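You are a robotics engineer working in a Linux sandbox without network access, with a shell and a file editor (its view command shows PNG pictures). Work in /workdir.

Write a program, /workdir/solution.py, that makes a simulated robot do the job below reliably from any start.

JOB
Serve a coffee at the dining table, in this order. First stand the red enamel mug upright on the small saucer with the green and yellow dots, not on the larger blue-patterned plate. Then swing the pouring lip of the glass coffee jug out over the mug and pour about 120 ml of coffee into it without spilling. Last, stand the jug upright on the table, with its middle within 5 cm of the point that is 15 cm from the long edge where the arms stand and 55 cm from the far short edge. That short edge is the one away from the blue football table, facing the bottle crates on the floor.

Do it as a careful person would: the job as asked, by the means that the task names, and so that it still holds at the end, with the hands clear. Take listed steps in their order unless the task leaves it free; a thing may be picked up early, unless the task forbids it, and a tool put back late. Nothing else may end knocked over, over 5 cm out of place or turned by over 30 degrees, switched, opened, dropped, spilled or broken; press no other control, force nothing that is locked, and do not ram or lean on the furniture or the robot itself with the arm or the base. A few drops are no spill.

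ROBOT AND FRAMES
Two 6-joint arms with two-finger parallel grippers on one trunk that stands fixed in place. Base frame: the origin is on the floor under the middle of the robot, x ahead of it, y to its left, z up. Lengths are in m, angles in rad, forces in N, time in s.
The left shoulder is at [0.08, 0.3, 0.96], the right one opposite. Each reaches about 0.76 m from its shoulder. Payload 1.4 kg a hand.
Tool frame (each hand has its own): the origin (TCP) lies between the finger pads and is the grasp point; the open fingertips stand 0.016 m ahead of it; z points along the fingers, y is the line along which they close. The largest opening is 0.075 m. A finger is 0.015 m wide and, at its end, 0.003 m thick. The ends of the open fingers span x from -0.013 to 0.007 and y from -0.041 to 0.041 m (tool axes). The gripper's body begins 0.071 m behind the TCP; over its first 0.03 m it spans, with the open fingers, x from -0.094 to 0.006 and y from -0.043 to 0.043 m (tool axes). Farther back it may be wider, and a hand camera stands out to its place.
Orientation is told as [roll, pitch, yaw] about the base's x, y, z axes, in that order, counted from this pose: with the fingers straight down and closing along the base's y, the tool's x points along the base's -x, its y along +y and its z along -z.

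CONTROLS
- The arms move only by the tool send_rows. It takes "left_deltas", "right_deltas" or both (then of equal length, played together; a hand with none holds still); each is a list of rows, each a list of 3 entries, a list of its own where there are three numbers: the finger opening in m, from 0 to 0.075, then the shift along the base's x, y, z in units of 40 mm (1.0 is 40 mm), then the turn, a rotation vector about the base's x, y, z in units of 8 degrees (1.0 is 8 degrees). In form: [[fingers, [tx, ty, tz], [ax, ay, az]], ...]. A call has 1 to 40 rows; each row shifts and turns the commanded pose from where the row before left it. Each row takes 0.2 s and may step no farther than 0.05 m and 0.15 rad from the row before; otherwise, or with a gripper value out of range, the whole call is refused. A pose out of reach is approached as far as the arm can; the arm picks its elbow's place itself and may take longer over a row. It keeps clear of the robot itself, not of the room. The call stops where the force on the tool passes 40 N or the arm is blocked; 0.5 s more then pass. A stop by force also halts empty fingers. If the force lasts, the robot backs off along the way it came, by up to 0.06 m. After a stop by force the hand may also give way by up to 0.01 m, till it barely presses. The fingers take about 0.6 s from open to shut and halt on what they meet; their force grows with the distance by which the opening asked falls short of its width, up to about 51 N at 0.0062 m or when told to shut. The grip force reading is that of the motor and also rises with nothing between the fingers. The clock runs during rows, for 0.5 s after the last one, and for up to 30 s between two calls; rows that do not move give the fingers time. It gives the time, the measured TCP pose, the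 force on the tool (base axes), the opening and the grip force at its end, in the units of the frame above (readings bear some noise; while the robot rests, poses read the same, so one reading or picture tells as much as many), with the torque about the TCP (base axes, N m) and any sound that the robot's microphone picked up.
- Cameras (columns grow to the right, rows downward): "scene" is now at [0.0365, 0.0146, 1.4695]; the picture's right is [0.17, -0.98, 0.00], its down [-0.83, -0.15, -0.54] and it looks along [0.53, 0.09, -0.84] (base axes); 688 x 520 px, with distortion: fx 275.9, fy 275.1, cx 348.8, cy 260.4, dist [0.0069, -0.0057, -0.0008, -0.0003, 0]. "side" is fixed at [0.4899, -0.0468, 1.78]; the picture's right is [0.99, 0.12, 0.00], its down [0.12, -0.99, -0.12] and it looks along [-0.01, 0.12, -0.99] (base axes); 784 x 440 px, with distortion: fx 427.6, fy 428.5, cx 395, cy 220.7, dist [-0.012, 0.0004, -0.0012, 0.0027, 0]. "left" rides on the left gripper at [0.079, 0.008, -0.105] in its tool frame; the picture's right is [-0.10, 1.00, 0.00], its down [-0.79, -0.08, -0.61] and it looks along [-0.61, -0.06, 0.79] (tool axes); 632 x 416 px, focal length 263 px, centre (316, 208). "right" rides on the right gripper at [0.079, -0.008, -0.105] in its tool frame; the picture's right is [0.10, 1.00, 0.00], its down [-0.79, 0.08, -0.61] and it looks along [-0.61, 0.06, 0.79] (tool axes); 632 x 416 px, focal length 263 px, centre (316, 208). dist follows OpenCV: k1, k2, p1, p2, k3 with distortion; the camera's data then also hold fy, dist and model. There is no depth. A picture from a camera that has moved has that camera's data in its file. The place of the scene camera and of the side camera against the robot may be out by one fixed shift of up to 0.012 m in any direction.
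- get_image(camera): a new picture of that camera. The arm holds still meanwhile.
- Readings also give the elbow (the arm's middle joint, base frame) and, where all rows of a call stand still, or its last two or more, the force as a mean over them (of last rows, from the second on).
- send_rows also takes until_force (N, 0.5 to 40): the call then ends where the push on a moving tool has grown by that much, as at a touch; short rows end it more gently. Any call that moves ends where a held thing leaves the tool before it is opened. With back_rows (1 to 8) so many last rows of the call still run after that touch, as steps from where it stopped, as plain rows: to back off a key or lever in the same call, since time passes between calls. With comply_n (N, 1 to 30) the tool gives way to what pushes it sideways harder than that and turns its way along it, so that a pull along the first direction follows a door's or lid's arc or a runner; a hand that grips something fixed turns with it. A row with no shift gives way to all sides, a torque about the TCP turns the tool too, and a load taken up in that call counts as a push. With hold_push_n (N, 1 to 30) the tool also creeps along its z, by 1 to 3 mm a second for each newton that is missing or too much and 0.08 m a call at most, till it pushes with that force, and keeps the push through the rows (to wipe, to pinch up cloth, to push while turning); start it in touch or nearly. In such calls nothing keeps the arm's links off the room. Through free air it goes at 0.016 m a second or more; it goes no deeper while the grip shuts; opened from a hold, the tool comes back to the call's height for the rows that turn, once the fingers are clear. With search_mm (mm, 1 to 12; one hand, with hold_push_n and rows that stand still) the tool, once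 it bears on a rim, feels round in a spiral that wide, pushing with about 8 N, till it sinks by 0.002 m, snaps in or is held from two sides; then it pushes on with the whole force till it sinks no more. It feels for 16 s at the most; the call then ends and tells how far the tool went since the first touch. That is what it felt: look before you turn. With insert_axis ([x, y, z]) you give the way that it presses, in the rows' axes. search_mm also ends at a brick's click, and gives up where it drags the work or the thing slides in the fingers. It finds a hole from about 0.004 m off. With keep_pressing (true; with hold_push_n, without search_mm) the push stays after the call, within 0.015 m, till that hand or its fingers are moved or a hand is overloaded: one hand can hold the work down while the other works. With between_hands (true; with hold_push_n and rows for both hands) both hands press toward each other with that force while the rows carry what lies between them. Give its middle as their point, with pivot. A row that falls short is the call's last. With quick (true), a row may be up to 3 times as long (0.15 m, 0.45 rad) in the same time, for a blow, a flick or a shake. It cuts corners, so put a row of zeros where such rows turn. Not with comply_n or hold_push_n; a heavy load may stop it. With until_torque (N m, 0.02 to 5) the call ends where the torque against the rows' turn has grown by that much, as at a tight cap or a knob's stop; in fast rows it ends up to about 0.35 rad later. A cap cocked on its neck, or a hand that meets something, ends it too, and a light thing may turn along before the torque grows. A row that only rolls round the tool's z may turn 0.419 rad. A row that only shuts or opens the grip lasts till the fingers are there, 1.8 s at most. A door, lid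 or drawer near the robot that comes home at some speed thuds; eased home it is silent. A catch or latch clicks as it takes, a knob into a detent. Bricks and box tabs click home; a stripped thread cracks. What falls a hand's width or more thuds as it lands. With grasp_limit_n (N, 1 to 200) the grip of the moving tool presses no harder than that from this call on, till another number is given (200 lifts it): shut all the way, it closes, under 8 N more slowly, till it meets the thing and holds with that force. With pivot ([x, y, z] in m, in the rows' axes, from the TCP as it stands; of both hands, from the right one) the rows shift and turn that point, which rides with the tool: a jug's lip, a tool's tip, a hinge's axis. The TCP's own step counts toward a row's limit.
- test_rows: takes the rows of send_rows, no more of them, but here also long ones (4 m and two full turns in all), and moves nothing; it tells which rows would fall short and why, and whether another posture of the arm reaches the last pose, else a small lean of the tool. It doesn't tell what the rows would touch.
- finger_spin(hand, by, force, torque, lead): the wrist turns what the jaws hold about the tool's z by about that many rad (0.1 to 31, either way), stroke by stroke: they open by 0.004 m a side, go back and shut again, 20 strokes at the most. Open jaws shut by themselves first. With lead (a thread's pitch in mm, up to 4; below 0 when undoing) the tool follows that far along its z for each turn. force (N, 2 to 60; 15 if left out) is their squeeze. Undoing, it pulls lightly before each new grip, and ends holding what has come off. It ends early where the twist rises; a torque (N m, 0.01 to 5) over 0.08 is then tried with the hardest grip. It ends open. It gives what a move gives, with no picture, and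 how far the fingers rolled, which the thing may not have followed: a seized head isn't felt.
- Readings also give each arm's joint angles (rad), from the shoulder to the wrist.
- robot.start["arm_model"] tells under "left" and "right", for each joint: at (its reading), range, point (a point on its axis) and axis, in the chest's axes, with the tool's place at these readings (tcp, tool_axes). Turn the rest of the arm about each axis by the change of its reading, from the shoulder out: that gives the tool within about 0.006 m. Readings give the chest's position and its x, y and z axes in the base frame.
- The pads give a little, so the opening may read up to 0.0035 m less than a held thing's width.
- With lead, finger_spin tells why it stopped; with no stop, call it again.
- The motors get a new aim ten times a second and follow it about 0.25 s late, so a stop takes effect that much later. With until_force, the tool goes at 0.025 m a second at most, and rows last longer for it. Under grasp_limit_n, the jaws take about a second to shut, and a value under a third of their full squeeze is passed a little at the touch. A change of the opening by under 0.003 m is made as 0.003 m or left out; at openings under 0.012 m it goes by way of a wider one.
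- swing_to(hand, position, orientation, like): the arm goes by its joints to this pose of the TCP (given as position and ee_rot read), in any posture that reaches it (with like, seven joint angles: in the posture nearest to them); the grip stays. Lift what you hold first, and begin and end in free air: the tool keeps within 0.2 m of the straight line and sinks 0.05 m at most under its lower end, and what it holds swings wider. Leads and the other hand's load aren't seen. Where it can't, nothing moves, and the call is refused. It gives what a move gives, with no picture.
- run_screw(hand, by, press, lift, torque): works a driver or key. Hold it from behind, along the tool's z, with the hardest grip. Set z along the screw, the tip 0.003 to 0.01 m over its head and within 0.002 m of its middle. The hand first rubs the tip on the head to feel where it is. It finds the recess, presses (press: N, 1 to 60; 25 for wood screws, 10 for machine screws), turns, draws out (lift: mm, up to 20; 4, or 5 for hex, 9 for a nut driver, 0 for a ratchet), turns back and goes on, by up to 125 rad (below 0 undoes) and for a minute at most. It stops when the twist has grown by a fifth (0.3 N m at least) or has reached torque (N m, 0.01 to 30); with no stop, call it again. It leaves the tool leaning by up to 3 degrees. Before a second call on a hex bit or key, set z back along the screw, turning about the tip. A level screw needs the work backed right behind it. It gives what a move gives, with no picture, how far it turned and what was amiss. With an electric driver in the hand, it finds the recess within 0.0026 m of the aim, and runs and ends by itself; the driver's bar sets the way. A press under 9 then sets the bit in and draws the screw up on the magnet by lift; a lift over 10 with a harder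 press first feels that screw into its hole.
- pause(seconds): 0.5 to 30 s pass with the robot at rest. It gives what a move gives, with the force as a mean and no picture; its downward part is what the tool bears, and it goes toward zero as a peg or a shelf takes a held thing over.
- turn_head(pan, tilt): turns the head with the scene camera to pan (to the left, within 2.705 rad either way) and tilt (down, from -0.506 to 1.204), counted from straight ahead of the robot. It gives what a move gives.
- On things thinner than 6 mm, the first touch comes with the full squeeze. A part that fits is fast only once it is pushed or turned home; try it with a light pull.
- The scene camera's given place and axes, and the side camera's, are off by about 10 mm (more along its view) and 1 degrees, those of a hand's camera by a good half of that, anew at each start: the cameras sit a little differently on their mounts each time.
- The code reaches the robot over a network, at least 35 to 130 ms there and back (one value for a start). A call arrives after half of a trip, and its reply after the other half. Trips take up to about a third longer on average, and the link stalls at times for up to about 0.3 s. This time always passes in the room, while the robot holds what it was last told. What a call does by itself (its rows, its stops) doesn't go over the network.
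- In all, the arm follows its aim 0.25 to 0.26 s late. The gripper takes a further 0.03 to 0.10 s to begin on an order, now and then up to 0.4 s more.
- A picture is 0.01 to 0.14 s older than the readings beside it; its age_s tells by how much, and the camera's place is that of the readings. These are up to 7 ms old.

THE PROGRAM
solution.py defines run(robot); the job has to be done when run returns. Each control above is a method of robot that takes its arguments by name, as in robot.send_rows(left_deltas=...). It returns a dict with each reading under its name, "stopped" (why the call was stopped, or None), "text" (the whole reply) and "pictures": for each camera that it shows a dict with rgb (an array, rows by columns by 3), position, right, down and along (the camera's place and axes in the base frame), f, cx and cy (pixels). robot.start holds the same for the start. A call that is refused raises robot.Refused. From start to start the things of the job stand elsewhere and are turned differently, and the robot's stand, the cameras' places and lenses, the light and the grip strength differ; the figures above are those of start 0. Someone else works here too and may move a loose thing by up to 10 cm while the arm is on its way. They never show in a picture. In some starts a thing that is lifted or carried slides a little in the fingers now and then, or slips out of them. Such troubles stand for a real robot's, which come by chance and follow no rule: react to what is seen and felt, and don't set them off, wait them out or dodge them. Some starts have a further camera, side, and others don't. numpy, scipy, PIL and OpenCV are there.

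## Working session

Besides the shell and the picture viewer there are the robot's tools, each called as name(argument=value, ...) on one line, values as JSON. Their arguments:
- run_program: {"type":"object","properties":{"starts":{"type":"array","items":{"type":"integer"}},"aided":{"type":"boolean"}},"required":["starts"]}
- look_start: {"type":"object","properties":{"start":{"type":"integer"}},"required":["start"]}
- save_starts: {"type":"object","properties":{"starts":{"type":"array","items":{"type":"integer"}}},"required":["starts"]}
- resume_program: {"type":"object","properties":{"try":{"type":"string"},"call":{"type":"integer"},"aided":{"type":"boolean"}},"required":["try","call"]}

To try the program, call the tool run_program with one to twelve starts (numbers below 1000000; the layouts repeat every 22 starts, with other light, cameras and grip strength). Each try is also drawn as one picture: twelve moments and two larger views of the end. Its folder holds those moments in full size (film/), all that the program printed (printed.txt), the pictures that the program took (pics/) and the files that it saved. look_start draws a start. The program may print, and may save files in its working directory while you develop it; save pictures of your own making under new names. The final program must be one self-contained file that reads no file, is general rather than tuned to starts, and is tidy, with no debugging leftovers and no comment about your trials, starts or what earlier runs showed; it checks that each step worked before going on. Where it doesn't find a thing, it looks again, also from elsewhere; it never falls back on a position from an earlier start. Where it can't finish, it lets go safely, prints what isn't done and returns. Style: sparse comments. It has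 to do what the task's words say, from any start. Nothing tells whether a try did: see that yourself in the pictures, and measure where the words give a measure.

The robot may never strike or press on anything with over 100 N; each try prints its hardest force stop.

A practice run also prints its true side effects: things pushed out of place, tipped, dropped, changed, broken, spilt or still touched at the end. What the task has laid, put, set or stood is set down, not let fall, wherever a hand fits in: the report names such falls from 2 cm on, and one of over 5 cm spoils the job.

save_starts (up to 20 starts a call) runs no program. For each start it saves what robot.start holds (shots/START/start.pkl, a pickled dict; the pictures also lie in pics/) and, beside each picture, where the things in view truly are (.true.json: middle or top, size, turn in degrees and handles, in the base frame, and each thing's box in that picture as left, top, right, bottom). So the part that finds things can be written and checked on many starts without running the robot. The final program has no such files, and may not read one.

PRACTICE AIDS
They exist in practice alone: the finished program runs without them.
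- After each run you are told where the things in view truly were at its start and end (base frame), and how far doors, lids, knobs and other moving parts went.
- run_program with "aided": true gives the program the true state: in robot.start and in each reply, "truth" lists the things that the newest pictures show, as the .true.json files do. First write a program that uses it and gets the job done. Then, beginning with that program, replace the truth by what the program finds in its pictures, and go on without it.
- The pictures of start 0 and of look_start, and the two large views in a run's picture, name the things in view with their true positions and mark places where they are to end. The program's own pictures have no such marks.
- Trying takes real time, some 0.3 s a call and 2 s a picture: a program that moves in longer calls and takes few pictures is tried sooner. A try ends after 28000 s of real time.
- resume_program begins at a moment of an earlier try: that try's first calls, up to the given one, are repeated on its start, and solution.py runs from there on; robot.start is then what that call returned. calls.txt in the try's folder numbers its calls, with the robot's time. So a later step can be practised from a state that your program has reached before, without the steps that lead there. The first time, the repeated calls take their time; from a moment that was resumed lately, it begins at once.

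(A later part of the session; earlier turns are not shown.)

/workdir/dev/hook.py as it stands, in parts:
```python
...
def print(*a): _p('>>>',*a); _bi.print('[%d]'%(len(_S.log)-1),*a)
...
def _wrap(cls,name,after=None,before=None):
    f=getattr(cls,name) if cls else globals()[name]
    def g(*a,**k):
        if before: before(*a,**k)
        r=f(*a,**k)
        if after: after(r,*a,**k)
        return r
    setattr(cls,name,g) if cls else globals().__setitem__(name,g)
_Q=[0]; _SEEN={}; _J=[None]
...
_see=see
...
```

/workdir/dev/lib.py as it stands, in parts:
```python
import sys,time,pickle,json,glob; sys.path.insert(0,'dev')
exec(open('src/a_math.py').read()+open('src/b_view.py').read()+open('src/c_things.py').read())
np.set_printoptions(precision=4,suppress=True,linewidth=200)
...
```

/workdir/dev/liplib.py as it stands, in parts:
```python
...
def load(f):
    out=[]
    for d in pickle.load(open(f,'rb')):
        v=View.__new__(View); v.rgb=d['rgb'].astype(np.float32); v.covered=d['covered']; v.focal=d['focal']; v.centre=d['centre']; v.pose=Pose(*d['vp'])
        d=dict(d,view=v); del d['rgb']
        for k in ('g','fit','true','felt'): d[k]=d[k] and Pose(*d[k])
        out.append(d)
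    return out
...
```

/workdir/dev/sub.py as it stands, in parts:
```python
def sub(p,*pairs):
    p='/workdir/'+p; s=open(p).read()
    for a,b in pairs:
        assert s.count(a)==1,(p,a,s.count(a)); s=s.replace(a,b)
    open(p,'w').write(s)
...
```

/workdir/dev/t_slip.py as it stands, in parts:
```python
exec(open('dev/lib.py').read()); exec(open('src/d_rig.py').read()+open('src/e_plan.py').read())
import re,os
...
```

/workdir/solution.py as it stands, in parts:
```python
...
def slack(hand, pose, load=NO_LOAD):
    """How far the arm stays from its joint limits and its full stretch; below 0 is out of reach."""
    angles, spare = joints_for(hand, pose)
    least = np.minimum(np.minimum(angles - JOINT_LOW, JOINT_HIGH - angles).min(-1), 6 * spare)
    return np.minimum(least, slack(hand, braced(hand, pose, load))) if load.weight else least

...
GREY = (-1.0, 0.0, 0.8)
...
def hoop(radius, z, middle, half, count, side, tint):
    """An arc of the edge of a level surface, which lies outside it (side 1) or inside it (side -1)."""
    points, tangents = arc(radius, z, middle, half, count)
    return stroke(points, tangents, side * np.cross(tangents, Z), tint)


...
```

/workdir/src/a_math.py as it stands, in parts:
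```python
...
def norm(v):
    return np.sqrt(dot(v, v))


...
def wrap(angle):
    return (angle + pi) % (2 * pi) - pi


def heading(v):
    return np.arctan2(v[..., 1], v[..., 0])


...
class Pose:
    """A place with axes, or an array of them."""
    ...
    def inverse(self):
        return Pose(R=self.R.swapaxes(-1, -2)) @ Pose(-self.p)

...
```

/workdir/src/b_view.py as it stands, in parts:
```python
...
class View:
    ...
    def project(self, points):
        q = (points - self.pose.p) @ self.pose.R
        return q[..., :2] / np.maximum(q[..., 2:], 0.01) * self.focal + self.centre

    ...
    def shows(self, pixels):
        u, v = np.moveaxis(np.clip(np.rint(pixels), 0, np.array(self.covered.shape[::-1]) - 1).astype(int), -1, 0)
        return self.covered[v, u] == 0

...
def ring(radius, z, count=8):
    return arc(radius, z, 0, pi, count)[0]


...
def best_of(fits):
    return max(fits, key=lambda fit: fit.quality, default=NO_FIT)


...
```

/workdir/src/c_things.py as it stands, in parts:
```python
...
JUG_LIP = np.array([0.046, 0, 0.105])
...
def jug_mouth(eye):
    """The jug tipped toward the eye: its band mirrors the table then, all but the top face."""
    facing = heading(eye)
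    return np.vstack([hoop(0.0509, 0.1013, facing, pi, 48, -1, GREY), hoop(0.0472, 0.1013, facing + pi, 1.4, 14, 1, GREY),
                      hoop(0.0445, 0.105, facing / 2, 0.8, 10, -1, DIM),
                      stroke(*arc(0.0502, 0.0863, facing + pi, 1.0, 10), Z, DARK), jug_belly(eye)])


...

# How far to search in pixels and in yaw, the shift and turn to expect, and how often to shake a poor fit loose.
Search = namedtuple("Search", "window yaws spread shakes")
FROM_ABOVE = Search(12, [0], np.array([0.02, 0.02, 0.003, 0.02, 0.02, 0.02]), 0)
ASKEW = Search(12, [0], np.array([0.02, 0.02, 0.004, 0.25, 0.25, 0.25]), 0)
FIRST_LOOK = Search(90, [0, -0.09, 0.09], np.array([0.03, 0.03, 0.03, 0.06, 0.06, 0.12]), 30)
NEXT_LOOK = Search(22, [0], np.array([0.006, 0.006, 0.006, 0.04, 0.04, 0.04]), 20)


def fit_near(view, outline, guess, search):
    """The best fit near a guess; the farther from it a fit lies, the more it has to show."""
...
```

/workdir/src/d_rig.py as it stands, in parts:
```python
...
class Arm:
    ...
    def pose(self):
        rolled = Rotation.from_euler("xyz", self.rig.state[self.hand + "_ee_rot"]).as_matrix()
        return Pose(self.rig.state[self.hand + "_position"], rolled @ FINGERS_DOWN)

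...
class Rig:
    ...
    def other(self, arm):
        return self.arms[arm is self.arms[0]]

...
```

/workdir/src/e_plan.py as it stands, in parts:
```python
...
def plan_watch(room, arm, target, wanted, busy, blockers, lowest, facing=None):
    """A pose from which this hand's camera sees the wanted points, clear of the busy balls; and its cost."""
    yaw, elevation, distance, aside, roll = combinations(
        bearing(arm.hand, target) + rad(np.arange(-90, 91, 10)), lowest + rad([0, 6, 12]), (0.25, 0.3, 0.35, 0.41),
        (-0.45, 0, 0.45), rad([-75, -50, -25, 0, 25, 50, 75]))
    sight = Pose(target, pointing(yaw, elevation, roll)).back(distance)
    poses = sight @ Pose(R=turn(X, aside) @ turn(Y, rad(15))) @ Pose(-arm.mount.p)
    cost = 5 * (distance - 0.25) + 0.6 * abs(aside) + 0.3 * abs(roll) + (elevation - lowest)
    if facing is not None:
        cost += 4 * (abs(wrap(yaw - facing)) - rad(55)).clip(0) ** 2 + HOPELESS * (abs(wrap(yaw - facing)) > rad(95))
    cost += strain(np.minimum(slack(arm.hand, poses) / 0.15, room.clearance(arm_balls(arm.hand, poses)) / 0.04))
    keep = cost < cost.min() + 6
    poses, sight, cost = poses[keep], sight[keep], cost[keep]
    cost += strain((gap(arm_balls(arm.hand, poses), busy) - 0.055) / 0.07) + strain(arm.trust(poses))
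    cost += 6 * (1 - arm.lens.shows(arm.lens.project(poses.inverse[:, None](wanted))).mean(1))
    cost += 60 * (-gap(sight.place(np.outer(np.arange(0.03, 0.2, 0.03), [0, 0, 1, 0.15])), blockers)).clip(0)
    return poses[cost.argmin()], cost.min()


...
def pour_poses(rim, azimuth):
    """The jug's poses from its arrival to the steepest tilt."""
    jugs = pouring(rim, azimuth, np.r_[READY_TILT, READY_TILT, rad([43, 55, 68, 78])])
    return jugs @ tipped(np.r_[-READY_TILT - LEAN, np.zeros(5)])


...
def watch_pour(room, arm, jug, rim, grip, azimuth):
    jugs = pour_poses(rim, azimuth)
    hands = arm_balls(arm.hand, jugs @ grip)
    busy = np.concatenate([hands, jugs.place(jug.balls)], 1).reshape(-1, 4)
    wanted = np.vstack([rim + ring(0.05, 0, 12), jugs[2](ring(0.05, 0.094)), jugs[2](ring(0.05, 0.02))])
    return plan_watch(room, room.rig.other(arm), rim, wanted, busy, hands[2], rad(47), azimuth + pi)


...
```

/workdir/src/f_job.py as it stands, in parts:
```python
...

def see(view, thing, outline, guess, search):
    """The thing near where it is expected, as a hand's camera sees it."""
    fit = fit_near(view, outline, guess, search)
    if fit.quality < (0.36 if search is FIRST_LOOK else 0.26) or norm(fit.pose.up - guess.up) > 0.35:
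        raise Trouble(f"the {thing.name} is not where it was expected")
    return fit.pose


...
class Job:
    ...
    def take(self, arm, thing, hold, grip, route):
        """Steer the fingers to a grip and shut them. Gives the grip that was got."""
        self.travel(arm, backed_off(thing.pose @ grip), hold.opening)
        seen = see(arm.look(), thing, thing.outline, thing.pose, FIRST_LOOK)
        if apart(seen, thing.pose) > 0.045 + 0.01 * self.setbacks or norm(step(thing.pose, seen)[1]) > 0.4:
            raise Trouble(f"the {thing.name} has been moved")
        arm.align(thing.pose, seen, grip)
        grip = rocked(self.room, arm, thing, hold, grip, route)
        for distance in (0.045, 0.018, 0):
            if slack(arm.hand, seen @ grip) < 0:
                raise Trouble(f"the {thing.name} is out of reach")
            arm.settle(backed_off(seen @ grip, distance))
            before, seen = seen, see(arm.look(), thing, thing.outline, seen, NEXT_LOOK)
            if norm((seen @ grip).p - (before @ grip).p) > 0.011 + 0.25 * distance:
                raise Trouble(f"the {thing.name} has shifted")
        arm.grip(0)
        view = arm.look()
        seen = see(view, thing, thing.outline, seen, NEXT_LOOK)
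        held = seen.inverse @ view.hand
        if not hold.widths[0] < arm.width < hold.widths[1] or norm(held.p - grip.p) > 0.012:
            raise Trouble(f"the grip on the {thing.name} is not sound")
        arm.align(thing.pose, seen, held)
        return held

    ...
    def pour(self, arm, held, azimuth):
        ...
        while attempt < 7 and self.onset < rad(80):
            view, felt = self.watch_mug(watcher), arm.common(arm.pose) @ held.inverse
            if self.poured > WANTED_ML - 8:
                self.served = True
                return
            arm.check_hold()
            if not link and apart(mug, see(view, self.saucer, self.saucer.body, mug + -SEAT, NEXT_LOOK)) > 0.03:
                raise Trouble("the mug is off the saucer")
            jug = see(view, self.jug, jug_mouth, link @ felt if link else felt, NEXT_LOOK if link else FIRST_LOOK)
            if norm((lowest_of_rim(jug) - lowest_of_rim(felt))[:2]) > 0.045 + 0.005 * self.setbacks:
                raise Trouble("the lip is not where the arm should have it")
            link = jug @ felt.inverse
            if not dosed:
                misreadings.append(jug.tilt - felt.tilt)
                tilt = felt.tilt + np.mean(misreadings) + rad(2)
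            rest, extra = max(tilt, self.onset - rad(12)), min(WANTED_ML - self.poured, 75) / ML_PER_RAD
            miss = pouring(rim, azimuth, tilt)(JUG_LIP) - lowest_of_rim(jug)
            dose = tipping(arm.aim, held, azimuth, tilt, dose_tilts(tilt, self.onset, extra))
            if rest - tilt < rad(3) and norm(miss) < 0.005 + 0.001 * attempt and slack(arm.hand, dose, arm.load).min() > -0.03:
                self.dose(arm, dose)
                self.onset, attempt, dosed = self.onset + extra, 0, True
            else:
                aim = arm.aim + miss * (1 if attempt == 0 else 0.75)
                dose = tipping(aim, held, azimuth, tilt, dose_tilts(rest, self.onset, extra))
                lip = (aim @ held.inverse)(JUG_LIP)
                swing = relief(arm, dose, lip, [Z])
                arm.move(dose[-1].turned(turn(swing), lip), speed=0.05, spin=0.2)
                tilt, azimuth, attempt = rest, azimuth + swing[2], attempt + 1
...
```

```bash
cd /workdir && cat dev/hook.py && cat dev/t_job.py && cat dev/t_lipS.py && cat dev/liplib.py && cat dev/sub.py && cat dev/digest.py
```

```text
import pickle as _pk, time as _time, traceback as _tb, sys as _sys, builtins as _bi
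np.set_printoptions(precision=3,suppress=True,linewidth=200)
class Spy:
    def __init__(s,robot):
        s._r=robot; s.start=robot.start; s.Refused=robot.Refused; s.log=[('start',dict(robot.start))]; s.T={}; s.t=0; s._note(robot.start)
    def _note(s,r):
        s.t=r.get('time',s.t)
        for t in r.get('truth',[]) or []: s.T[t['name']]=t
    def __getattr__(s,n):
        f=getattr(s._r,n)
        def g(**k):
            r=f(**k); d=dict(r); d['args']=k; s.log.append(('pic' if n=='get_image' else n,d)); s._note(r)
            odd=[(key[:5],str(r[key])[:110]) for key in r if ('reach' in key or 'sound' in key or key=='stopped') and r[key]]
            if odd: _p('!!',odd)
            return r
        return g
_S=None; _L=[]; _POUR=[]
def _p(*a): _L.append(' '.join(map(str,('[%d %.0fs]'%(len(_S.log)-1,_S.t),*a))))
def print(*a): _p('>>>',*a); _bi.print('[%d]'%(len(_S.log)-1),*a)
def _D(x): return int(round(np.degrees(x)))
def _PS(p): return '(%.3f %.3f %.3f y%d t%d)'%(*p.p,_D(p.yaw),_D(p.tilt))
def _mm(v): return np.round(np.asarray(v)*1000).astype(int)
def _wrap(cls,name,after=None,before=None):
    f=getattr(cls,name) if cls else globals()[name]
    def g(*a,**k):
        if before: before(*a,**k)
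        r=f(*a,**k)
        if after: after(r,*a,**k)
        return r
    setattr(cls,name,g) if cls else globals().__setitem__(name,g)
_Q=[0]; _SEEN={}; _J=[None]
_wrap(None,'fit_near',lambda r,*a,**k:_Q.__setitem__(0,r.quality))
_wrap(None,'fit_mount',lambda r,h,p:_p('mount',h,'q%.2f'%r.quality))
_wrap(None,'find_table',lambda r,v:_p('table',_PS(r.pose),'q%.2f'%r.quality))
_wrap(Job,'survey',lambda r,j:(_J.__setitem__(0,j),_p('survey',*[t.name+_PS(t.pose) for t in j.things],'goal',j.table(JUG_GOAL)[:2],'depth %.1f'%(1e3*j.depths[-1]))))
def _true(n):
    t=_S.T[n]
    if n=='coffee jug': return Pose(t['centre'],turn(Z,rad(t['yaw']+90))@turn(Y,rad(t['tilt'])))@Pose([0.0275,0,-0.0525])
    return upright([*t['centre'][:2],t['foot_top_z'][0]],rad(t['yaw']))@Pose([-0.0185*(n=='enamel mug'),0,0])
_see=see
def see(v,t,o,g,w):
    try: r=_see(v,t,o,g,w)
    except Trouble: _p('  see FAIL',t.name,'q%.2f'%_Q[0]); raise
    _SEEN[t.name]=r
    if t.name=='jug' and o is jug_mouth:
        x='true %s tilt %s'%(_mm(_true('coffee jug')(JUG_LIP)-_true('enamel mug')(MUG_TOP*Z)),_S.T['coffee jug']['tilt']) if 'coffee jug' in _S.T else ''
        _p('  lip q%.2f'%_Q[0],_mm(lowest_of_rim(r)-_J[0].mug.pose(MUG_TOP*Z)),'tilt %.1f'%np.degrees(r.tilt),'guess %.1f'%np.degrees(g.tilt),x)
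    else: _p('  see',t.name,'q%.2f'%_Q[0],_mm(r.p-g.p),'y%d'%_D(wrap(r.yaw-g.yaw)),'t%.1f'%np.degrees(r.tilt),*([_mm(_SEEN['mug'].p-r(SEAT))] if t.name=='saucer' else []))
    return r
_wrap(Job,'take',lambda r,j,a,t,h,g,*x:_p('took',t.name,a.hand,'w',a.width,'off',_mm(r.p-g.p),np.round(np.degrees(turn_vector(r.R@g.R.T))),'offset',_mm(a.offset)))
_wrap(None,'rocked',lambda r,room,a,t,h,g,route:(lambda x:x and _p('rocked',x))(_D(np.arcsin(-r.up[2])-np.arcsin(-g.up[2]))))
_wrap(Job,'shift',None,lambda j,t,s,*x:_p('shift',t.name,s.arm.hand,'cost %.1f'%s.cost,'dip',_D(np.arcsin(-s.grip.up[2])),'head',_D(heading((t.pose@s.grip).up)),'->',_PS(s.route[-1]),s.whole))
_wrap(Job,'carry',lambda r,j,a,*x,**k:_p('carried',a.hand,'w',a.width,'err',_mm(a.pose.p-a.aim.p),np.round(np.degrees(step(a.aim,a.pose)[1])),'gap',_mm(norm(a.pose.p-a.command.p)),'F',j.rig.state[a.hand+'_contact_force']))
_wrap(None,'plan_pour',lambda r,*a:_p('plan',r.arm.hand,'cost %.1f'%r.cost,'az',_D(r.azimuth),'dip',_D(np.arcsin(-r.grip.up[2]))))
_wrap(None,'coffee_in_mug',lambda r,*a:_p('  ml %.1f'%r))
def _dose(j,a,poses):
    f=_sys._getframe(2).f_locals; h,az,rest,amount=f['held'],f['azimuth'],f['tilt'],f['extra']*ML_PER_RAD
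    _POUR.append(round(j.poured))
    _p('dose',np.round(amount),'had %.1f'%j.poured,'onset %.1f'%np.degrees(j.onset),'rest %.1f'%np.degrees(rest),'felt %.1f'%np.degrees((a.common(a.pose)@h.inverse).tilt),'seen %.1f'%np.degrees(_SEEN['jug'].tilt),'true',_S.T.get('coffee jug',{}).get('tilt'),'w',a.width,'gap',_mm(norm(a.pose.p-a.command.p)),'az',_D(az),'slack %.2f'%slack(a.hand,poses,a.load).min())
_wrap(Job,'dose',None,_dose)
_run=run
def run(robot):
    global _S
    _S=Spy(robot); t0=_time.process_time()
    try: _run(_S)
    except Exception: _tb.print_exc(file=_sys.stdout)
    finally:
        _pk.dump(_S.log,open('log.pkl','wb')); print('END cpu %.0f'%(_time.process_time()-t0),'ml',_POUR,_J[0] and round(_J[0].poured)); open('trace.txt','w').write('\n'.join(_L)+'\n')
exec(open('dev/t_plan.py').read().split("if __name__")[0]); exec(open('src/f_job.py').read())
LAY=json.load(open('dev/layouts.json'))
def D(x): return int(round(np.degrees(x)))
def PS(p): return '(%.2f %.2f %d)'%(*p.p[:2],D(p.yaw))
for r in sorted(glob.glob('runs/006_*'))+['runs/005_start0']:
    if len(sys.argv)>1 and r.split('start')[1] not in sys.argv[1:]: continue
    rig,room,things,v=setup(r); job=Job(Fake(rig.state)); job.rig=rig; job.room=room; job.table=room.table; job.things=job.mug,job.saucer,job.jug=things; job.strokes=0
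    print('==',r[14:],'mug',PS(job.mug.pose),'sau',PS(job.saucer.pose),'jug',PS(job.jug.pose))
    def shift(thing,s,onto=False):
        print('  shift',thing.name,s.arm.hand,'cost %.1f'%s.cost,'dip',D(np.arcsin(-s.grip.up[2])),'head',D(heading((thing.pose@s.grip).up)),'->',PS(s.route[-1]),s.whole,'%.1fs'%(time.time()-t0)); thing.pose=s.route[-1]
    job.shift=shift
    class Done(Exception): pass
    def take(arm,thing,hold,grip,route): return rocked(room,arm,thing,hold,grip,route)
    def carry(arm,thing,held,route,land):
        print('  carry',arm.hand,'from',PS(route[0]),'%.2f'%(route[0].p[2]-.76),'to',PS(route[-1]),'slack %.2f'%min(slack(arm.hand,p@held) for p in route),'%.1fs'%(time.time()-t0)); job.landed=route[-1]; arm.load=NO_LOAD if land else Load(8.2,held.inverse(MIDDLE))
    def pour(arm,held,az):
        plan=Pour(0,arm,held,az); rim=job.mug.pose(MUG_TOP*Z); ready=pouring(rim,az,READY_TILT); w,c=watch_pour(room,plan.arm,job.jug,rim,plan.grip,plan.azimuth); cam=w(rig.other(plan.arm).mount.p)-rim
        print('  pour',plan.arm.hand,'cost %.1f'%plan.cost,'az',D(plan.azimuth),'dip',D(np.arcsin(-plan.grip.up[2])),'watch %.1f'%c,'at',D(heading(cam)),'el',D(np.arcsin(cam[2]/norm(cam))),'d %.2f'%norm(cam)); job.served=True; plan.arm.aim=ready@held
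    job.take=take; job.carry=carry; job.pour=pour; job.in_hand=lambda a,h:h; job.travel=lambda *a:0; Arm.width=0.015; job.let_go=lambda a:0
    for a in rig.arms: a.gripped=1; a.move=lambda *x,**k:0
    try:
      for w in (job.place_mug,job.serve,job.place_jug):
        for _ in range(7):
            t0=time.time()
            job.landed=None; done=w()
            if job.landed: job.jug.pose=job.landed
            if done: break
    except Trouble as e: print('  TROUBLE',e)
exec(open('dev/liplib.py').read())
part=int(sys.argv[1]); R=[]
WIDE=Search(50,[0],np.array([0.015,0.015,0.015,0.06,0.06,0.12]),30)
for f in sorted(glob.glob('/tmp/lips/*.pkl'))[part::2]:
    for d in load(f):
        if not d['fit']: continue
        v=d['view']; a=fit_near(v,jug_mouth,d['felt'],FIRST_LOOK); b=fit_near(v,jug_mouth,d['felt'],WIDE)
        if not a.pose or not b.pose: continue
        shown=v.shows(v.project(d['true'](ring(0.05,0.1,24)))).mean()
        R.append(dict(run=d['run'],i=d['i'],first=d['first'],shown=shown,sight=unit(d['true'](JUG_LIP)-v.pose.p),felt=err(d['felt'],d),e=[err(p,d) for p in (d['fit'],a.pose,b.pose)],q=[d['q'],a.quality,b.quality]))
pickle.dump(R,open('/tmp/lipS%d.pkl'%part,'wb'))
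import sys,pickle,glob,time
exec(''.join(open(f).read() for f in sorted(glob.glob('src/[a-c]_*.py'))))
np.set_printoptions(precision=3,suppress=True,linewidth=200)
def lowest_of_rim(jug): return jug(JUG_LIP * Z) + JUG_LIP[0] * unit(jug.up[2] * jug.up - Z)
def load(f):
    out=[]
    for d in pickle.load(open(f,'rb')):
        v=View.__new__(View); v.rgb=d['rgb'].astype(np.float32); v.covered=d['covered']; v.focal=d['focal']; v.centre=d['centre']; v.pose=Pose(*d['vp'])
        d=dict(d,view=v); del d['rgb']
        for k in ('g','fit','true','felt'): d[k]=d[k] and Pose(*d[k])
        out.append(d)
    return out
def mm(v): return np.round(v*1000).astype(int)
def err(p,d): return lowest_of_rim(p)-d['true'](JUG_LIP)
from PIL import Image, ImageDraw
def draw(view,outline,pose,centre,label,S=520):
    c=view.project(centre); n=int(min(420,0.2*view.focal[0]/norm(centre-view.pose.p))); k=S/n; u0,v0=int(c[0]-n/2),int(c[1]-n/2)
    im=Image.fromarray(np.uint8(np.clip(255*(view.rgb/255)**0.9,0,255))).crop((u0,v0,u0+n,v0+n)).resize((S,S),Image.BICUBIC); d=ImageDraw.Draw(im)
    s=trace(view,outline,pose) if pose else None
    if s and len(s.points):
        e,w=find_edges(view,s,2)
        for p,nn,t in zip(s.pixels,s.normals,w):
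            q=(p+0.5-[u0,v0])*k; d.ellipse([q[0]-1.5,q[1]-1.5,q[0]+1.5,q[1]+1.5],fill=(0,255,0) if t>0.5 else (255,0,255))
    im=im.rotate(180); ImageDraw.Draw(im).text((3,3),label,fill=(255,255,0)); return im
def sheet(ims,cols):
    S=ims[0].size[0]; M=Image.new('RGB',(S*cols,S*((len(ims)-1)//cols+1)))
    for i,im in enumerate(ims): M.paste(im,(S*(i%cols),S*(i//cols)))
    M.save('v/a.png')
def sub(p,*pairs):
    p='/workdir/'+p; s=open(p).read()
    for a,b in pairs:
        assert s.count(a)==1,(p,a,s.count(a)); s=s.replace(a,b)
    open(p,'w').write(s)
def cut(p,a,b,new):
    p='/workdir/'+p; s=open(p).read(); i=s.index(a); j=s.index(b,i+1) if b else len(s)
    open(p,'w').write(s[:i]+new+s[j:])
# per-run end state from aided logs
import sys,glob,pickle,numpy as np,re
for r in sorted(sum((glob.glob('runs/%s_*'%a) for a in sys.argv[1:]),[])):
    L=pickle.load(open(r+'/log.pkl','rb')); T={}; S0={}
    for k,d in L:
        for t in d.get('truth',[]) or []: T[t['name']]=t; S0.setdefault(t['name'],t)
    lv=lambda a:np.array([np.cos(np.radians(a)),np.sin(np.radians(a))])
    m,s,j,tb=T['enamel mug'],T['painted saucer'],T['coffee jug'],T['dining table']
    c=tb.get('top',tb.get('centre')); goal=np.array(c[:2])-0.27*lv(tb['yaw'])-0.17*lv(tb['yaw']+90)
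    ax=np.array(j['centre'][:2])+0.0275*lv(j['yaw']+90)
    me=np.array(m['centre'][:2])-0.0185*lv(m['yaw'])-s['centre'][:2]
    tr=open(r+'/trace.txt').read()
    moved=[(n,round(1000*np.linalg.norm(np.subtract(T[n]['centre'],S0[n]['centre'])))) for n in ('painted saucer',) ]
    print(r[5:],'mug',np.round(me*1000).astype(int),'t',m['tilt'],'jug box %d axis %d'%(1000*np.linalg.norm(j['centre'][:2]-goal),1000*np.linalg.norm(ax-goal)),'saucer moved',moved[0][1],re.search(r'ml \[.*',tr).group(0))
```

```bash
cd /workdir && cp -r src old/src9 && ls /tmp/lipS*.pkl && python3 - <<'E'
import pickle,numpy as np
R=pickle.load(open('/tmp/lipS0.pkl','rb'))+pickle.load(open('/tmp/lipS1.pkl','rb'))
for first in (True,False):
    S=[r for r in R if bool(r['first'])==first]
    print('first',first,len(S))
    for k,n in enumerate(['now','FIRST','WIDE']):
        e=np.array([np.linalg.norm(r['e'][k][:2]) for r in S])*1e3; q=np.array([r['q'][k] for r in S])
        print('  ',n,'e',np.round(np.percentile(e,[50,90,97,100]),1),'q',np.round(np.percentile(q,[0,3,10,50]),2))
    e=np.array([np.linalg.norm(r['felt'][:2]) for r in S])*1e3
    print('   felt',np.round(np.percentile(e,[50,90,97,100]),1))
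    e=np.array([np.linalg.norm(r['e'][0 if r['q'][0]>r['q'][2] else 2][:2]) for r in S])*1e3
    print('   best',np.round(np.percentile(e,[50,90,97,100]),1))
    print('   shown',np.round(np.percentile([r['shown'] for r in S],[0,3,10,25,50]),2))
S=[r for r in R if not r['first']]
for r in sorted(S,key=lambda r:-np.linalg.norm(r['e'][2][:2]))[:16]:
    print(r['run'],r['i'],'shown %.2f'%r['shown'],'felt',np.round(r['felt']*1e3),[np.round(e*1e3) for e in r['e']],np.round(r['q'],2))
E
```

```text
/tmp/lipS0.pkl
/tmp/lipS1.pkl
first True 70
   now e [ 6.6 13.7 28.  77.5] q [0.26 0.43 0.46 0.5 ]
   FIRST e [ 6.8 14.  27.9 77.3] q [0.26 0.43 0.45 0.5 ]
   WIDE e [ 6.4 13.6 24.8 76.7] q [0.18 0.42 0.43 0.49]
   felt [  9.3  17.4  25.7 119.9]
   best [ 6.6 13.7 28.  77.5]
   shown [0.29 0.42 0.54 0.67 0.79]
first False 360
   now e [ 3.9  7.  13.2 23.4] q [0.4  0.45 0.49 0.59]
   FIRST e [ 4.2  7.2 11.6 16.7] q [0.47 0.5  0.52 0.59]
   WIDE e [ 4.   6.9  9.9 18.2] q [0.46 0.48 0.51 0.58]
   felt [ 7.2 16.4 21.  25.7]
   best [ 3.9  6.5  8.  15.7]
   shown [0.5  0.62 0.71 0.79 0.88]
074_start133 100 shown 0.75 felt [5. 3. 9.] [array([-4., 13., 15.]), array([-4., 10., 13.]), array([-5., 17., 20.])] [0.52 0.51 0.47]
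069_start97 107 shown 0.79 felt [-6.  3. -6.] [array([-2., -3.,  8.]), array([-13.,  11.,  -9.]), array([-13.,  11.,  -9.])] [0.59 0.58 0.56]
073_start130 119 shown 0.83 felt [-6. 10. -5.] [array([0., 0., 4.]), array([-11., -12., -12.]), array([-11., -12., -12.])] [0.58 0.59 0.55]
071_start106 87 shown 0.92 felt [-4.  3. -3.] [array([-0., -1.,  2.]), array([-2., -4., -1.]), array([ -9., -13., -11.])] [0.61 0.62 0.61]
074_start137 96 shown 0.88 felt [-16. -10.  -3.] [array([-1., -4., 10.]), array([-11.,   8.,  -4.]), array([-11.,   8.,  -4.])] [0.54 0.57 0.53]
069_start97 109 shown 0.79 felt [-6.  4. -5.] [array([-0., -3.,  9.]), array([-10.,   9.,  -5.]), array([-10.,   8.,  -4.])] [0.6  0.59 0.58]
074_start137 98 shown 0.83 felt [-15.  -8.  -4.] [array([ 1., -4., 10.]), array([-9.,  8., -4.]), array([-9.,  8., -4.])] [0.57 0.58 0.55]
067_start76 114 shown 0.83 felt [-6. -4. 13.] [array([-0.,  1.,  4.]), array([-8., -8., -5.]), array([-8., -7., -4.])] [0.62 0.66 0.64]
069_start92 134 shown 0.92 felt [ -6.  -9. -12.] [array([ 3., -1.,  7.]), array([-7.,  8., -4.]), array([-7.,  7., -4.])] [0.6  0.59 0.55]
067_start76 116 shown 0.88 felt [-6. -3. 13.] [array([-0.,  1.,  3.]), array([-7., -7., -5.]), array([-7., -7., -5.])] [0.62 0.65 0.63]
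074_start140 98 shown 0.92 felt [ 3. -4. 20.] [array([1., 2., 5.]), array([-7., -8., -6.]), array([-7., -7., -5.])] [0.63 0.62 0.59]
074_start135 100 shown 0.83 felt [-2.  4.  6.] [array([ 7., -1.,  3.]), array([-4., -9., -7.]), array([-4., -9., -7.])] [0.61 0.63 0.61]
074_start133 102 shown 0.83 felt [4. 4. 9.] [array([-5., 13., 15.]), array([-3.,  7.,  9.]), array([-4.,  9., 11.])] [0.49 0.51 0.49]
073_start122 87 shown 0.58 felt [-4.  1. 10.] [array([ 1., -5., -4.]), array([-2.,  8.,  9.]), array([-2.,  9., 10.])] [0.48 0.48 0.48]
072_start113 101 shown 0.83 felt [-5. -0.  9.] [array([ 3., -9., -5.]), array([ 3., -3.,  0.]), array([ 3., -8., -5.])] [0.61 0.61 0.6 ]
074_start140 100 shown 0.88 felt [ 3. -4. 20.] [array([ 0., -1.,  3.]), array([-7., -7., -5.]), array([-7., -6., -4.])] [0.62 0.62 0.59]
```

```bash
cd /workdir && python3 - <<'E'
exec(open('dev/sub.py').read())
sub('src/c_things.py',
('''# How far to search in pixels and in yaw, the shift and turn to expect, and how often to shake a poor fit loose.
Search = namedtuple("Search", "window yaws spread shakes")
FROM_ABOVE = Search(12, [0], np.array([0.02, 0.02, 0.003, 0.02, 0.02, 0.02]), 0)
ASKEW = Search(12, [0], np.array([0.02, 0.02, 0.004, 0.25, 0.25, 0.25]), 0)
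FIRST_LOOK = Search(90, [0, -0.09, 0.09], np.array([0.03, 0.03, 0.03, 0.06, 0.06, 0.12]), 30)
NEXT_LOOK = Search(22, [0], np.array([0.006, 0.006, 0.006, 0.04, 0.04, 0.04]), 20)
''','''# How far to search in pixels and in yaw, the shift and turn to expect, and how often to shake a poor fit loose.
Search = namedtuple("Search", "window yaws spread shakes")
FROM_ABOVE = Search(12, [0], np.array([0.02, 0.02, 0.003, 0.02, 0.02, 0.02]), 0)
ASKEW = Search(12, [0], np.array([0.02, 0.02, 0.004, 0.25, 0.25, 0.25]), 0)
FIRST_LOOK = Search(90, [0, -0.09, 0.09], np.array([0.03, 0.03, 0.03, 0.06, 0.06, 0.12]), 30)
NEXT_LOOK = Search(22, [0], np.array([0.006, 0.006, 0.006, 0.04, 0.04, 0.04]), 20)
JUST_GRIPPED = Search(22, [0, -0.12, 0.12], np.array([0.006, 0.006, 0.006, 0.04, 0.04, 0.1]), 20)
IN_OTHER_HAND = Search(50, [0], np.array([0.015, 0.015, 0.015, 0.06, 0.06, 0.12]), 30)
'''))
sub('src/f_job.py',
('''def see(view, thing, outline, guess, search):
    """The thing near where it is expected, as a hand's camera sees it."""
    fit = fit_near(view, outline, guess, search)
    if fit.quality < (0.36 if search is FIRST_LOOK else 0.26) or norm(fit.pose.up - guess.up) > 0.35:
''','''def see(view, thing, outline, guess, search, hint=None):
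    """The thing near where it is expected, or close by a hint, as a hand's camera sees it."""
    fit = fit_near(view, outline, guess, search)
    if hint:
        fit = best_of([fit, fit_near(view, outline, hint, NEXT_LOOK)])
    if fit.quality < (0.36 if search is FIRST_LOOK else 0.26) or norm(fit.pose.up - guess.up) > 0.35:
'''),
('''        seen = see(view, thing, thing.outline, seen, NEXT_LOOK)
        held = seen''','''        seen = see(view, thing, thing.outline, seen, JUST_GRIPPED)
        held = seen'''),
('''            jug = see(view, self.jug, jug_mouth, link @ felt if link else felt, NEXT_LOOK if link else FIRST_LOOK)
''','''            jug = see(view, self.jug, jug_mouth, felt, IN_OTHER_HAND if link else FIRST_LOOK, link and link @ felt)
'''))
sub('dev/hook.py',('def see(v,t,o,g,w):\n    try: r=_see(v,t,o,g,w)','def see(v,t,o,g,w,*x):\n    try: r=_see(v,t,o,g,w,*x)'),
("_wrap(None,'fit_near',lambda r,*a,**k:_Q.__setitem__(0,r.quality))","_wrap(None,'fit_near',lambda r,*a,**k:_Q.__setitem__(0,r.quality))\n_wrap(None,'best_of',lambda r,*a,**k:_Q.__setitem__(0,r.quality))"))
E
grep -n "pour " /tmp/job_e.txt | head -30; cat dev/off.py
```

```text
5:  pour right cost 0.0 az 63 dip 2 watch 1.2 at 107 el 47 d 0.41
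11:  pour right cost 0.0 az 75 dip 7 watch 1.0 at 110 el 47 d 0.35
17:  pour right cost 0.0 az 63 dip 7 watch 1.4 at 106 el 47 d 0.41
23:  pour right cost 0.0 az 60 dip 7 watch 2.3 at 86 el 47 d 0.41
28:  pour right cost 0.0 az 54 dip 7 watch 1.8 at 72 el 47 d 0.41
34:  pour right cost 0.0 az 54 dip 9 watch 4.9 at 83 el 47 d 0.41
41:  pour right cost 0.0 az 48 dip 7 watch 2.9 at 73 el 47 d 0.41
47:  pour right cost 0.0 az 60 dip 9 watch 2.7 at 76 el 47 d 0.41
53:  pour left cost 0.0 az -45 dip 7 watch 5.8 at -83 el 47 d 0.41
59:  pour left cost 0.0 az -51 dip 7 watch 3.5 at -80 el 47 d 0.41
65:  pour right cost 0.0 az 63 dip 2 watch 1.3 at 105 el 47 d 0.41
72:  pour left cost 0.0 az -51 dip 9 watch 6.4 at -82 el 47 d 0.41
77:  pour right cost 0.0 az 66 dip 7 watch 1.4 at 109 el 47 d 0.41
# offline replay: job_at(run, n) runs the current sources on the log and stops before call n+1
import sys,pickle,glob,time,builtins
import os
_s=open(os.environ['OLD']+'/solution.py').read().split('import pickle as _pk')[0] if os.environ.get('OLD') else ''.join(open(f).read() for f in sorted(glob.glob('src/[a-f]_*.py')))
exec(_s)
np.set_printoptions(precision=3,suppress=True,linewidth=200)
class Stop(BaseException): pass
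class Log:
    class Refused(Exception): pass
    def __init__(s,run,n): s._log=pickle.load(open(run+'/log.pkl','rb')); s._n=n; s._i=0; s.start=s._log[0][1]
    def __getattr__(s,name):
        def g(**k):
            s._i+=1
            if s._i>s._n or s._i>=len(s._log): raise Stop
            while s._log[s._i][0]=='pic' and (name!='get_image' or s._log[s._i][1]['args']!=k): s._i+=1
            kind,d=s._log[s._i]
            assert kind==('pic' if name=='get_image' else name),(s._i,kind,name)
            return {x:y for x,y in d.items() if x!='args'}
        return g
JOBS=[]
_init=Job.__init__
def _i2(s,r): _init(s,r); JOBS.append(s)
Job.__init__=_i2
def job_at(r,n):
    try: run(Log(r,n))
    except Stop: pass
    return JOBS[-1]
def D(x): return np.round(np.degrees(x)).astype(int)
def PS(p): return '(%.3f %.3f %.3f y%d)'%(*p.p,D(p.yaw))
```

```bash
cd /workdir && python3 - <<'E'
exec(open('dev/sub.py').read())
sub('src/e_plan.py',
('''    wanted = np.vstack([rim + ring(0.05, 0, 12), jugs[2](ring(0.05, 0.094)), jugs[2](ring(0.05, 0.02))])
''','''    mouths = [jug(ring(0.055, 0.1)) for jug in jugs[1:3]]
    wanted = np.vstack([rim + ring(0.05, 0, 12), jugs[2](ring(0.05, 0.02)), *mouths])
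'''))
s=open('dev/t_job.py').read()
s=s.replace("'d %.2f'%norm(cam))","'d %.2f'%norm(cam),'shown',[round(float(L.shows(L.project(w.inverse(j(ring(0.055,0.1,24))))).mean()),2) for L in [rig.other(arm).lens] for j in pour_poses(rim,az)[1:3]],round(float(rig.other(arm).lens.shows(rig.other(arm).lens.project(w.inverse(rim+ring(0.05,0,24)))).mean()),2))")
open('dev/t_job.py','w').write(s)
E
(time python3 dev/t_job.py > /tmp/job_f.txt 2>&1) 2>&1 | grep real; grep "  pour \|TROUBLE\|Error" /tmp/job_f.txt; grep "  pour " /tmp/job_e.txt | wc -l
```

```text
real	1m10.895s
  pour right cost 0.0 az 63 dip 2 watch 1.7 at 107 el 47 d 0.41 shown [0.62, 1.0] 1.0
  pour right cost 0.0 az 75 dip 7 watch 1.2 at 120 el 47 d 0.41 shown [0.96, 1.0] 1.0
  pour right cost 0.0 az 63 dip 7 watch 2.0 at 86 el 47 d 0.41 shown [0.67, 0.71] 1.0
  pour right cost 0.0 az 60 dip 7 watch 2.5 at 86 el 47 d 0.41 shown [0.83, 0.88] 1.0
  pour right cost 0.0 az 54 dip 7 watch 1.9 at 72 el 47 d 0.41 shown [0.92, 0.92] 1.0
  pour right cost 0.0 az 54 dip 9 watch 5.0 at 83 el 47 d 0.41 shown [0.83, 0.88] 1.0
  pour right cost 0.0 az 48 dip 7 watch 3.0 at 73 el 47 d 0.41 shown [0.83, 0.92] 1.0
  pour right cost 0.0 az 60 dip 9 watch 2.8 at 76 el 47 d 0.41 shown [0.83, 0.88] 1.0
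  pour left cost 0.0 az -45 dip 7 watch 5.8 at -83 el 47 d 0.41 shown [1.0, 0.96] 1.0
  pour left cost 0.0 az -51 dip 7 watch 3.6 at -80 el 47 d 0.41 shown [0.79, 0.83] 1.0
  pour right cost 0.0 az 63 dip 2 watch 1.4 at 125 el 47 d 0.41 shown [1.0, 1.0] 1.0
  pour left cost 0.0 az -51 dip 9 watch 6.6 at -82 el 47 d 0.41 shown [0.83, 0.88] 1.0
  pour right cost 0.0 az 63 dip 7 watch 2.1 at 79 el 47 d 0.41 shown [0.75, 0.79] 1.0
13
```

```bash
cd /workdir && sed -i 's/cost += 6 \* (1 - arm.lens.shows/cost += 12 * (1 - arm.lens.shows/' src/e_plan.py && python3 dev/t_job.py > /tmp/job_g.txt 2>&1; grep "  pour \|TROUBLE\|Error" /tmp/job_g.txt
```

```text
  pour right cost 0.0 az 63 dip 2 watch 2.2 at 107 el 47 d 0.41 shown [0.62, 1.0] 1.0
  pour right cost 0.0 az 75 dip 7 watch 1.2 at 120 el 47 d 0.41 shown [0.96, 1.0] 1.0
  pour right cost 0.0 az 63 dip 7 watch 2.5 at 126 el 47 d 0.41 shown [1.0, 1.0] 1.0
  pour right cost 0.0 az 60 dip 7 watch 3.2 at 86 el 47 d 0.41 shown [0.83, 0.88] 1.0
  pour right cost 0.0 az 54 dip 7 watch 2.1 at 62 el 47 d 0.41 shown [1.0, 0.92] 1.0
  pour right cost 0.0 az 54 dip 9 watch 5.5 at 83 el 47 d 0.41 shown [0.83, 0.88] 1.0
  pour right cost 0.0 az 48 dip 7 watch 3.5 at 73 el 47 d 0.41 shown [0.83, 0.92] 1.0
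  pour right cost 0.0 az 60 dip 9 watch 3.1 at 76 el 47 d 0.41 shown [0.83, 0.88] 1.0
  pour left cost 0.0 az -45 dip 7 watch 6.3 at -83 el 47 d 0.41 shown [1.0, 0.96] 1.0
  pour left cost 0.0 az -51 dip 7 watch 4.2 at -80 el 47 d 0.41 shown [0.79, 0.83] 1.0
  pour right cost 0.0 az 63 dip 2 watch 1.4 at 125 el 47 d 0.41 shown [1.0, 1.0] 1.0
  pour left cost 0.0 az -51 dip 9 watch 7.3 at -82 el 47 d 0.41 shown [0.83, 0.88] 1.0
  pour right cost 0.0 az 66 dip 7 watch 1.8 at 129 el 47 d 0.41 shown [1.0, 1.0] 1.0
```

```bash
cd /workdir && cat > dev/t_lipA.py <<'E'
exec(open('dev/liplib.py').read())
R=pickle.load(open('/tmp/lipS0.pkl','rb'))+pickle.load(open('/tmp/lipS1.pkl','rb'))
A={}
for f in sorted(glob.glob('/tmp/lips/*.pkl')):
    for d in pickle.load(open(f,'rb')):
        t=Pose(*d['true']); A[d['run'],d['i']]=abs(np.degrees(wrap(heading(d['vp'][0]-t(JUG_LIP))-t.yaw)))
for lo,hi in ((0,15),(15,25),(25,35),(35,45),(45,55),(55,100)):
    for first in (True,False):
        S=[r for r in R if bool(r['first'])==first and lo<=A[r['run'],r['i']]<hi]
        if S: print(lo,hi,first,len(S),len({r['run'] for r in S}),np.round(np.percentile([1e3*np.linalg.norm(r['e'][0 if r['q'][0]>r['q'][2] else 2][:2]) for r in S],[50,90,100]),1),'q %.2f'%np.median([r['q'][0] for r in S]),'shown %.2f'%np.median([r['shown'] for r in S]))
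E
python3 dev/t_lipA.py
```

```text
0 15 True 5 5 [6.6 7.  7. ] q 0.50 shown 0.79
0 15 False 41 7 [ 5.   7.3 15.7] q 0.61 shown 0.88
15 25 True 17 17 [ 6.5 10.1 13. ] q 0.55 shown 0.79
15 25 False 115 25 [ 3.9  7.  10.7] q 0.61 shown 0.83
25 35 True 19 19 [6.6 9.3 9.9] q 0.50 shown 0.83
25 35 False 61 15 [3.2 5.9 7.6] q 0.60 shown 0.83
35 45 True 5 5 [11.5 20.2 25.7] q 0.48 shown 0.62
35 45 False 28 5 [2.4 5.6 6.9] q 0.57 shown 1.00
45 55 True 16 15 [ 6.7 27.4 34.5] q 0.48 shown 0.71
45 55 False 99 20 [ 4.3  6.4 13.7] q 0.53 shown 1.00
55 100 True 7 7 [ 3.5 11.1 11.2] q 0.48 shown 0.75
55 100 False 16 5 [5.2 6.4 6.5] q 0.53 shown 1.00
```

```bash
cd /workdir && sed -i 's/cost += 12 \* (1 - arm.lens.shows/cost += 10 * (1 - arm.lens.shows/' src/e_plan.py && python3 - <<'E'
exec(open('dev/sub.py').read())
sub('src/f_job.py',
('''            if rest - tilt < rad(3) and norm(miss) < 0.005 + 0.001 * attempt and slack(arm.hand, dose, arm.load).min() > -0.03:
''','''            aimed = rest - tilt < rad(3) and norm(miss) < 0.005 + 0.001 * attempt
            if aimed and slack(arm.hand, dose, arm.load).min() > -0.03:
'''))
sub('src/c_things.py',
('''    return np.vstack([hoop(0.0509, 0.1013, facing, pi, 48, -1, GREY), hoop(0.0472, 0.1013, facing + pi, 1.4, 14, 1, GREY),
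''','''    return np.vstack([hoop(0.0509, 0.1013, facing, pi, 48, -1, GREY),
                      hoop(0.0472, 0.1013, facing + pi, 1.4, 14, 1, GREY),
'''))
E
./mk && awk 'length>120{print FILENAME": "FNR": "length}' solution.py; python3 -m pyflakes solution.py 2>&1 | head; python3 - <<'E'
import ast,re,collections
s=open('/workdir/solution.py').read(); t=ast.parse(s)
names=collections.Counter(re.findall(r'[A-Za-z_]\w*',s))
defs=set()
for n in ast.walk(t):
    if isinstance(n,(ast.FunctionDef,ast.ClassDef)): defs.add(n.name)
    if isinstance(n,ast.Name) and isinstance(n.ctx,ast.Store): defs.add(n.id)
    if isinstance(n,ast.Attribute) and isinstance(n.ctx,ast.Store): defs.add(n.attr)
    if isinstance(n,ast.arg): defs.add(n.arg)
print([d for d in defs if names[d]<2])
# unused locals / params
for f in ast.walk(t):
    if isinstance(f,ast.FunctionDef):
        st={n.id for n in ast.walk(f) if isinstance(n,ast.Name) and isinstance(n.ctx,ast.Store)}|{a.arg for a in f.args.args}
        ld={n.id for n in ast.walk(f) if isinstance(n,ast.Name) and isinstance(n.ctx,ast.Load)}
        u=st-ld-{'_','self'}
        if u: print(f.name,u)
E
./mk dev/hook.py
```

```text
python3.13: No module named pyflakes
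['__call__', '__matmul__', '__getitem__', '__add__']
like_china {'g'}
like_coffee {'b'}
```

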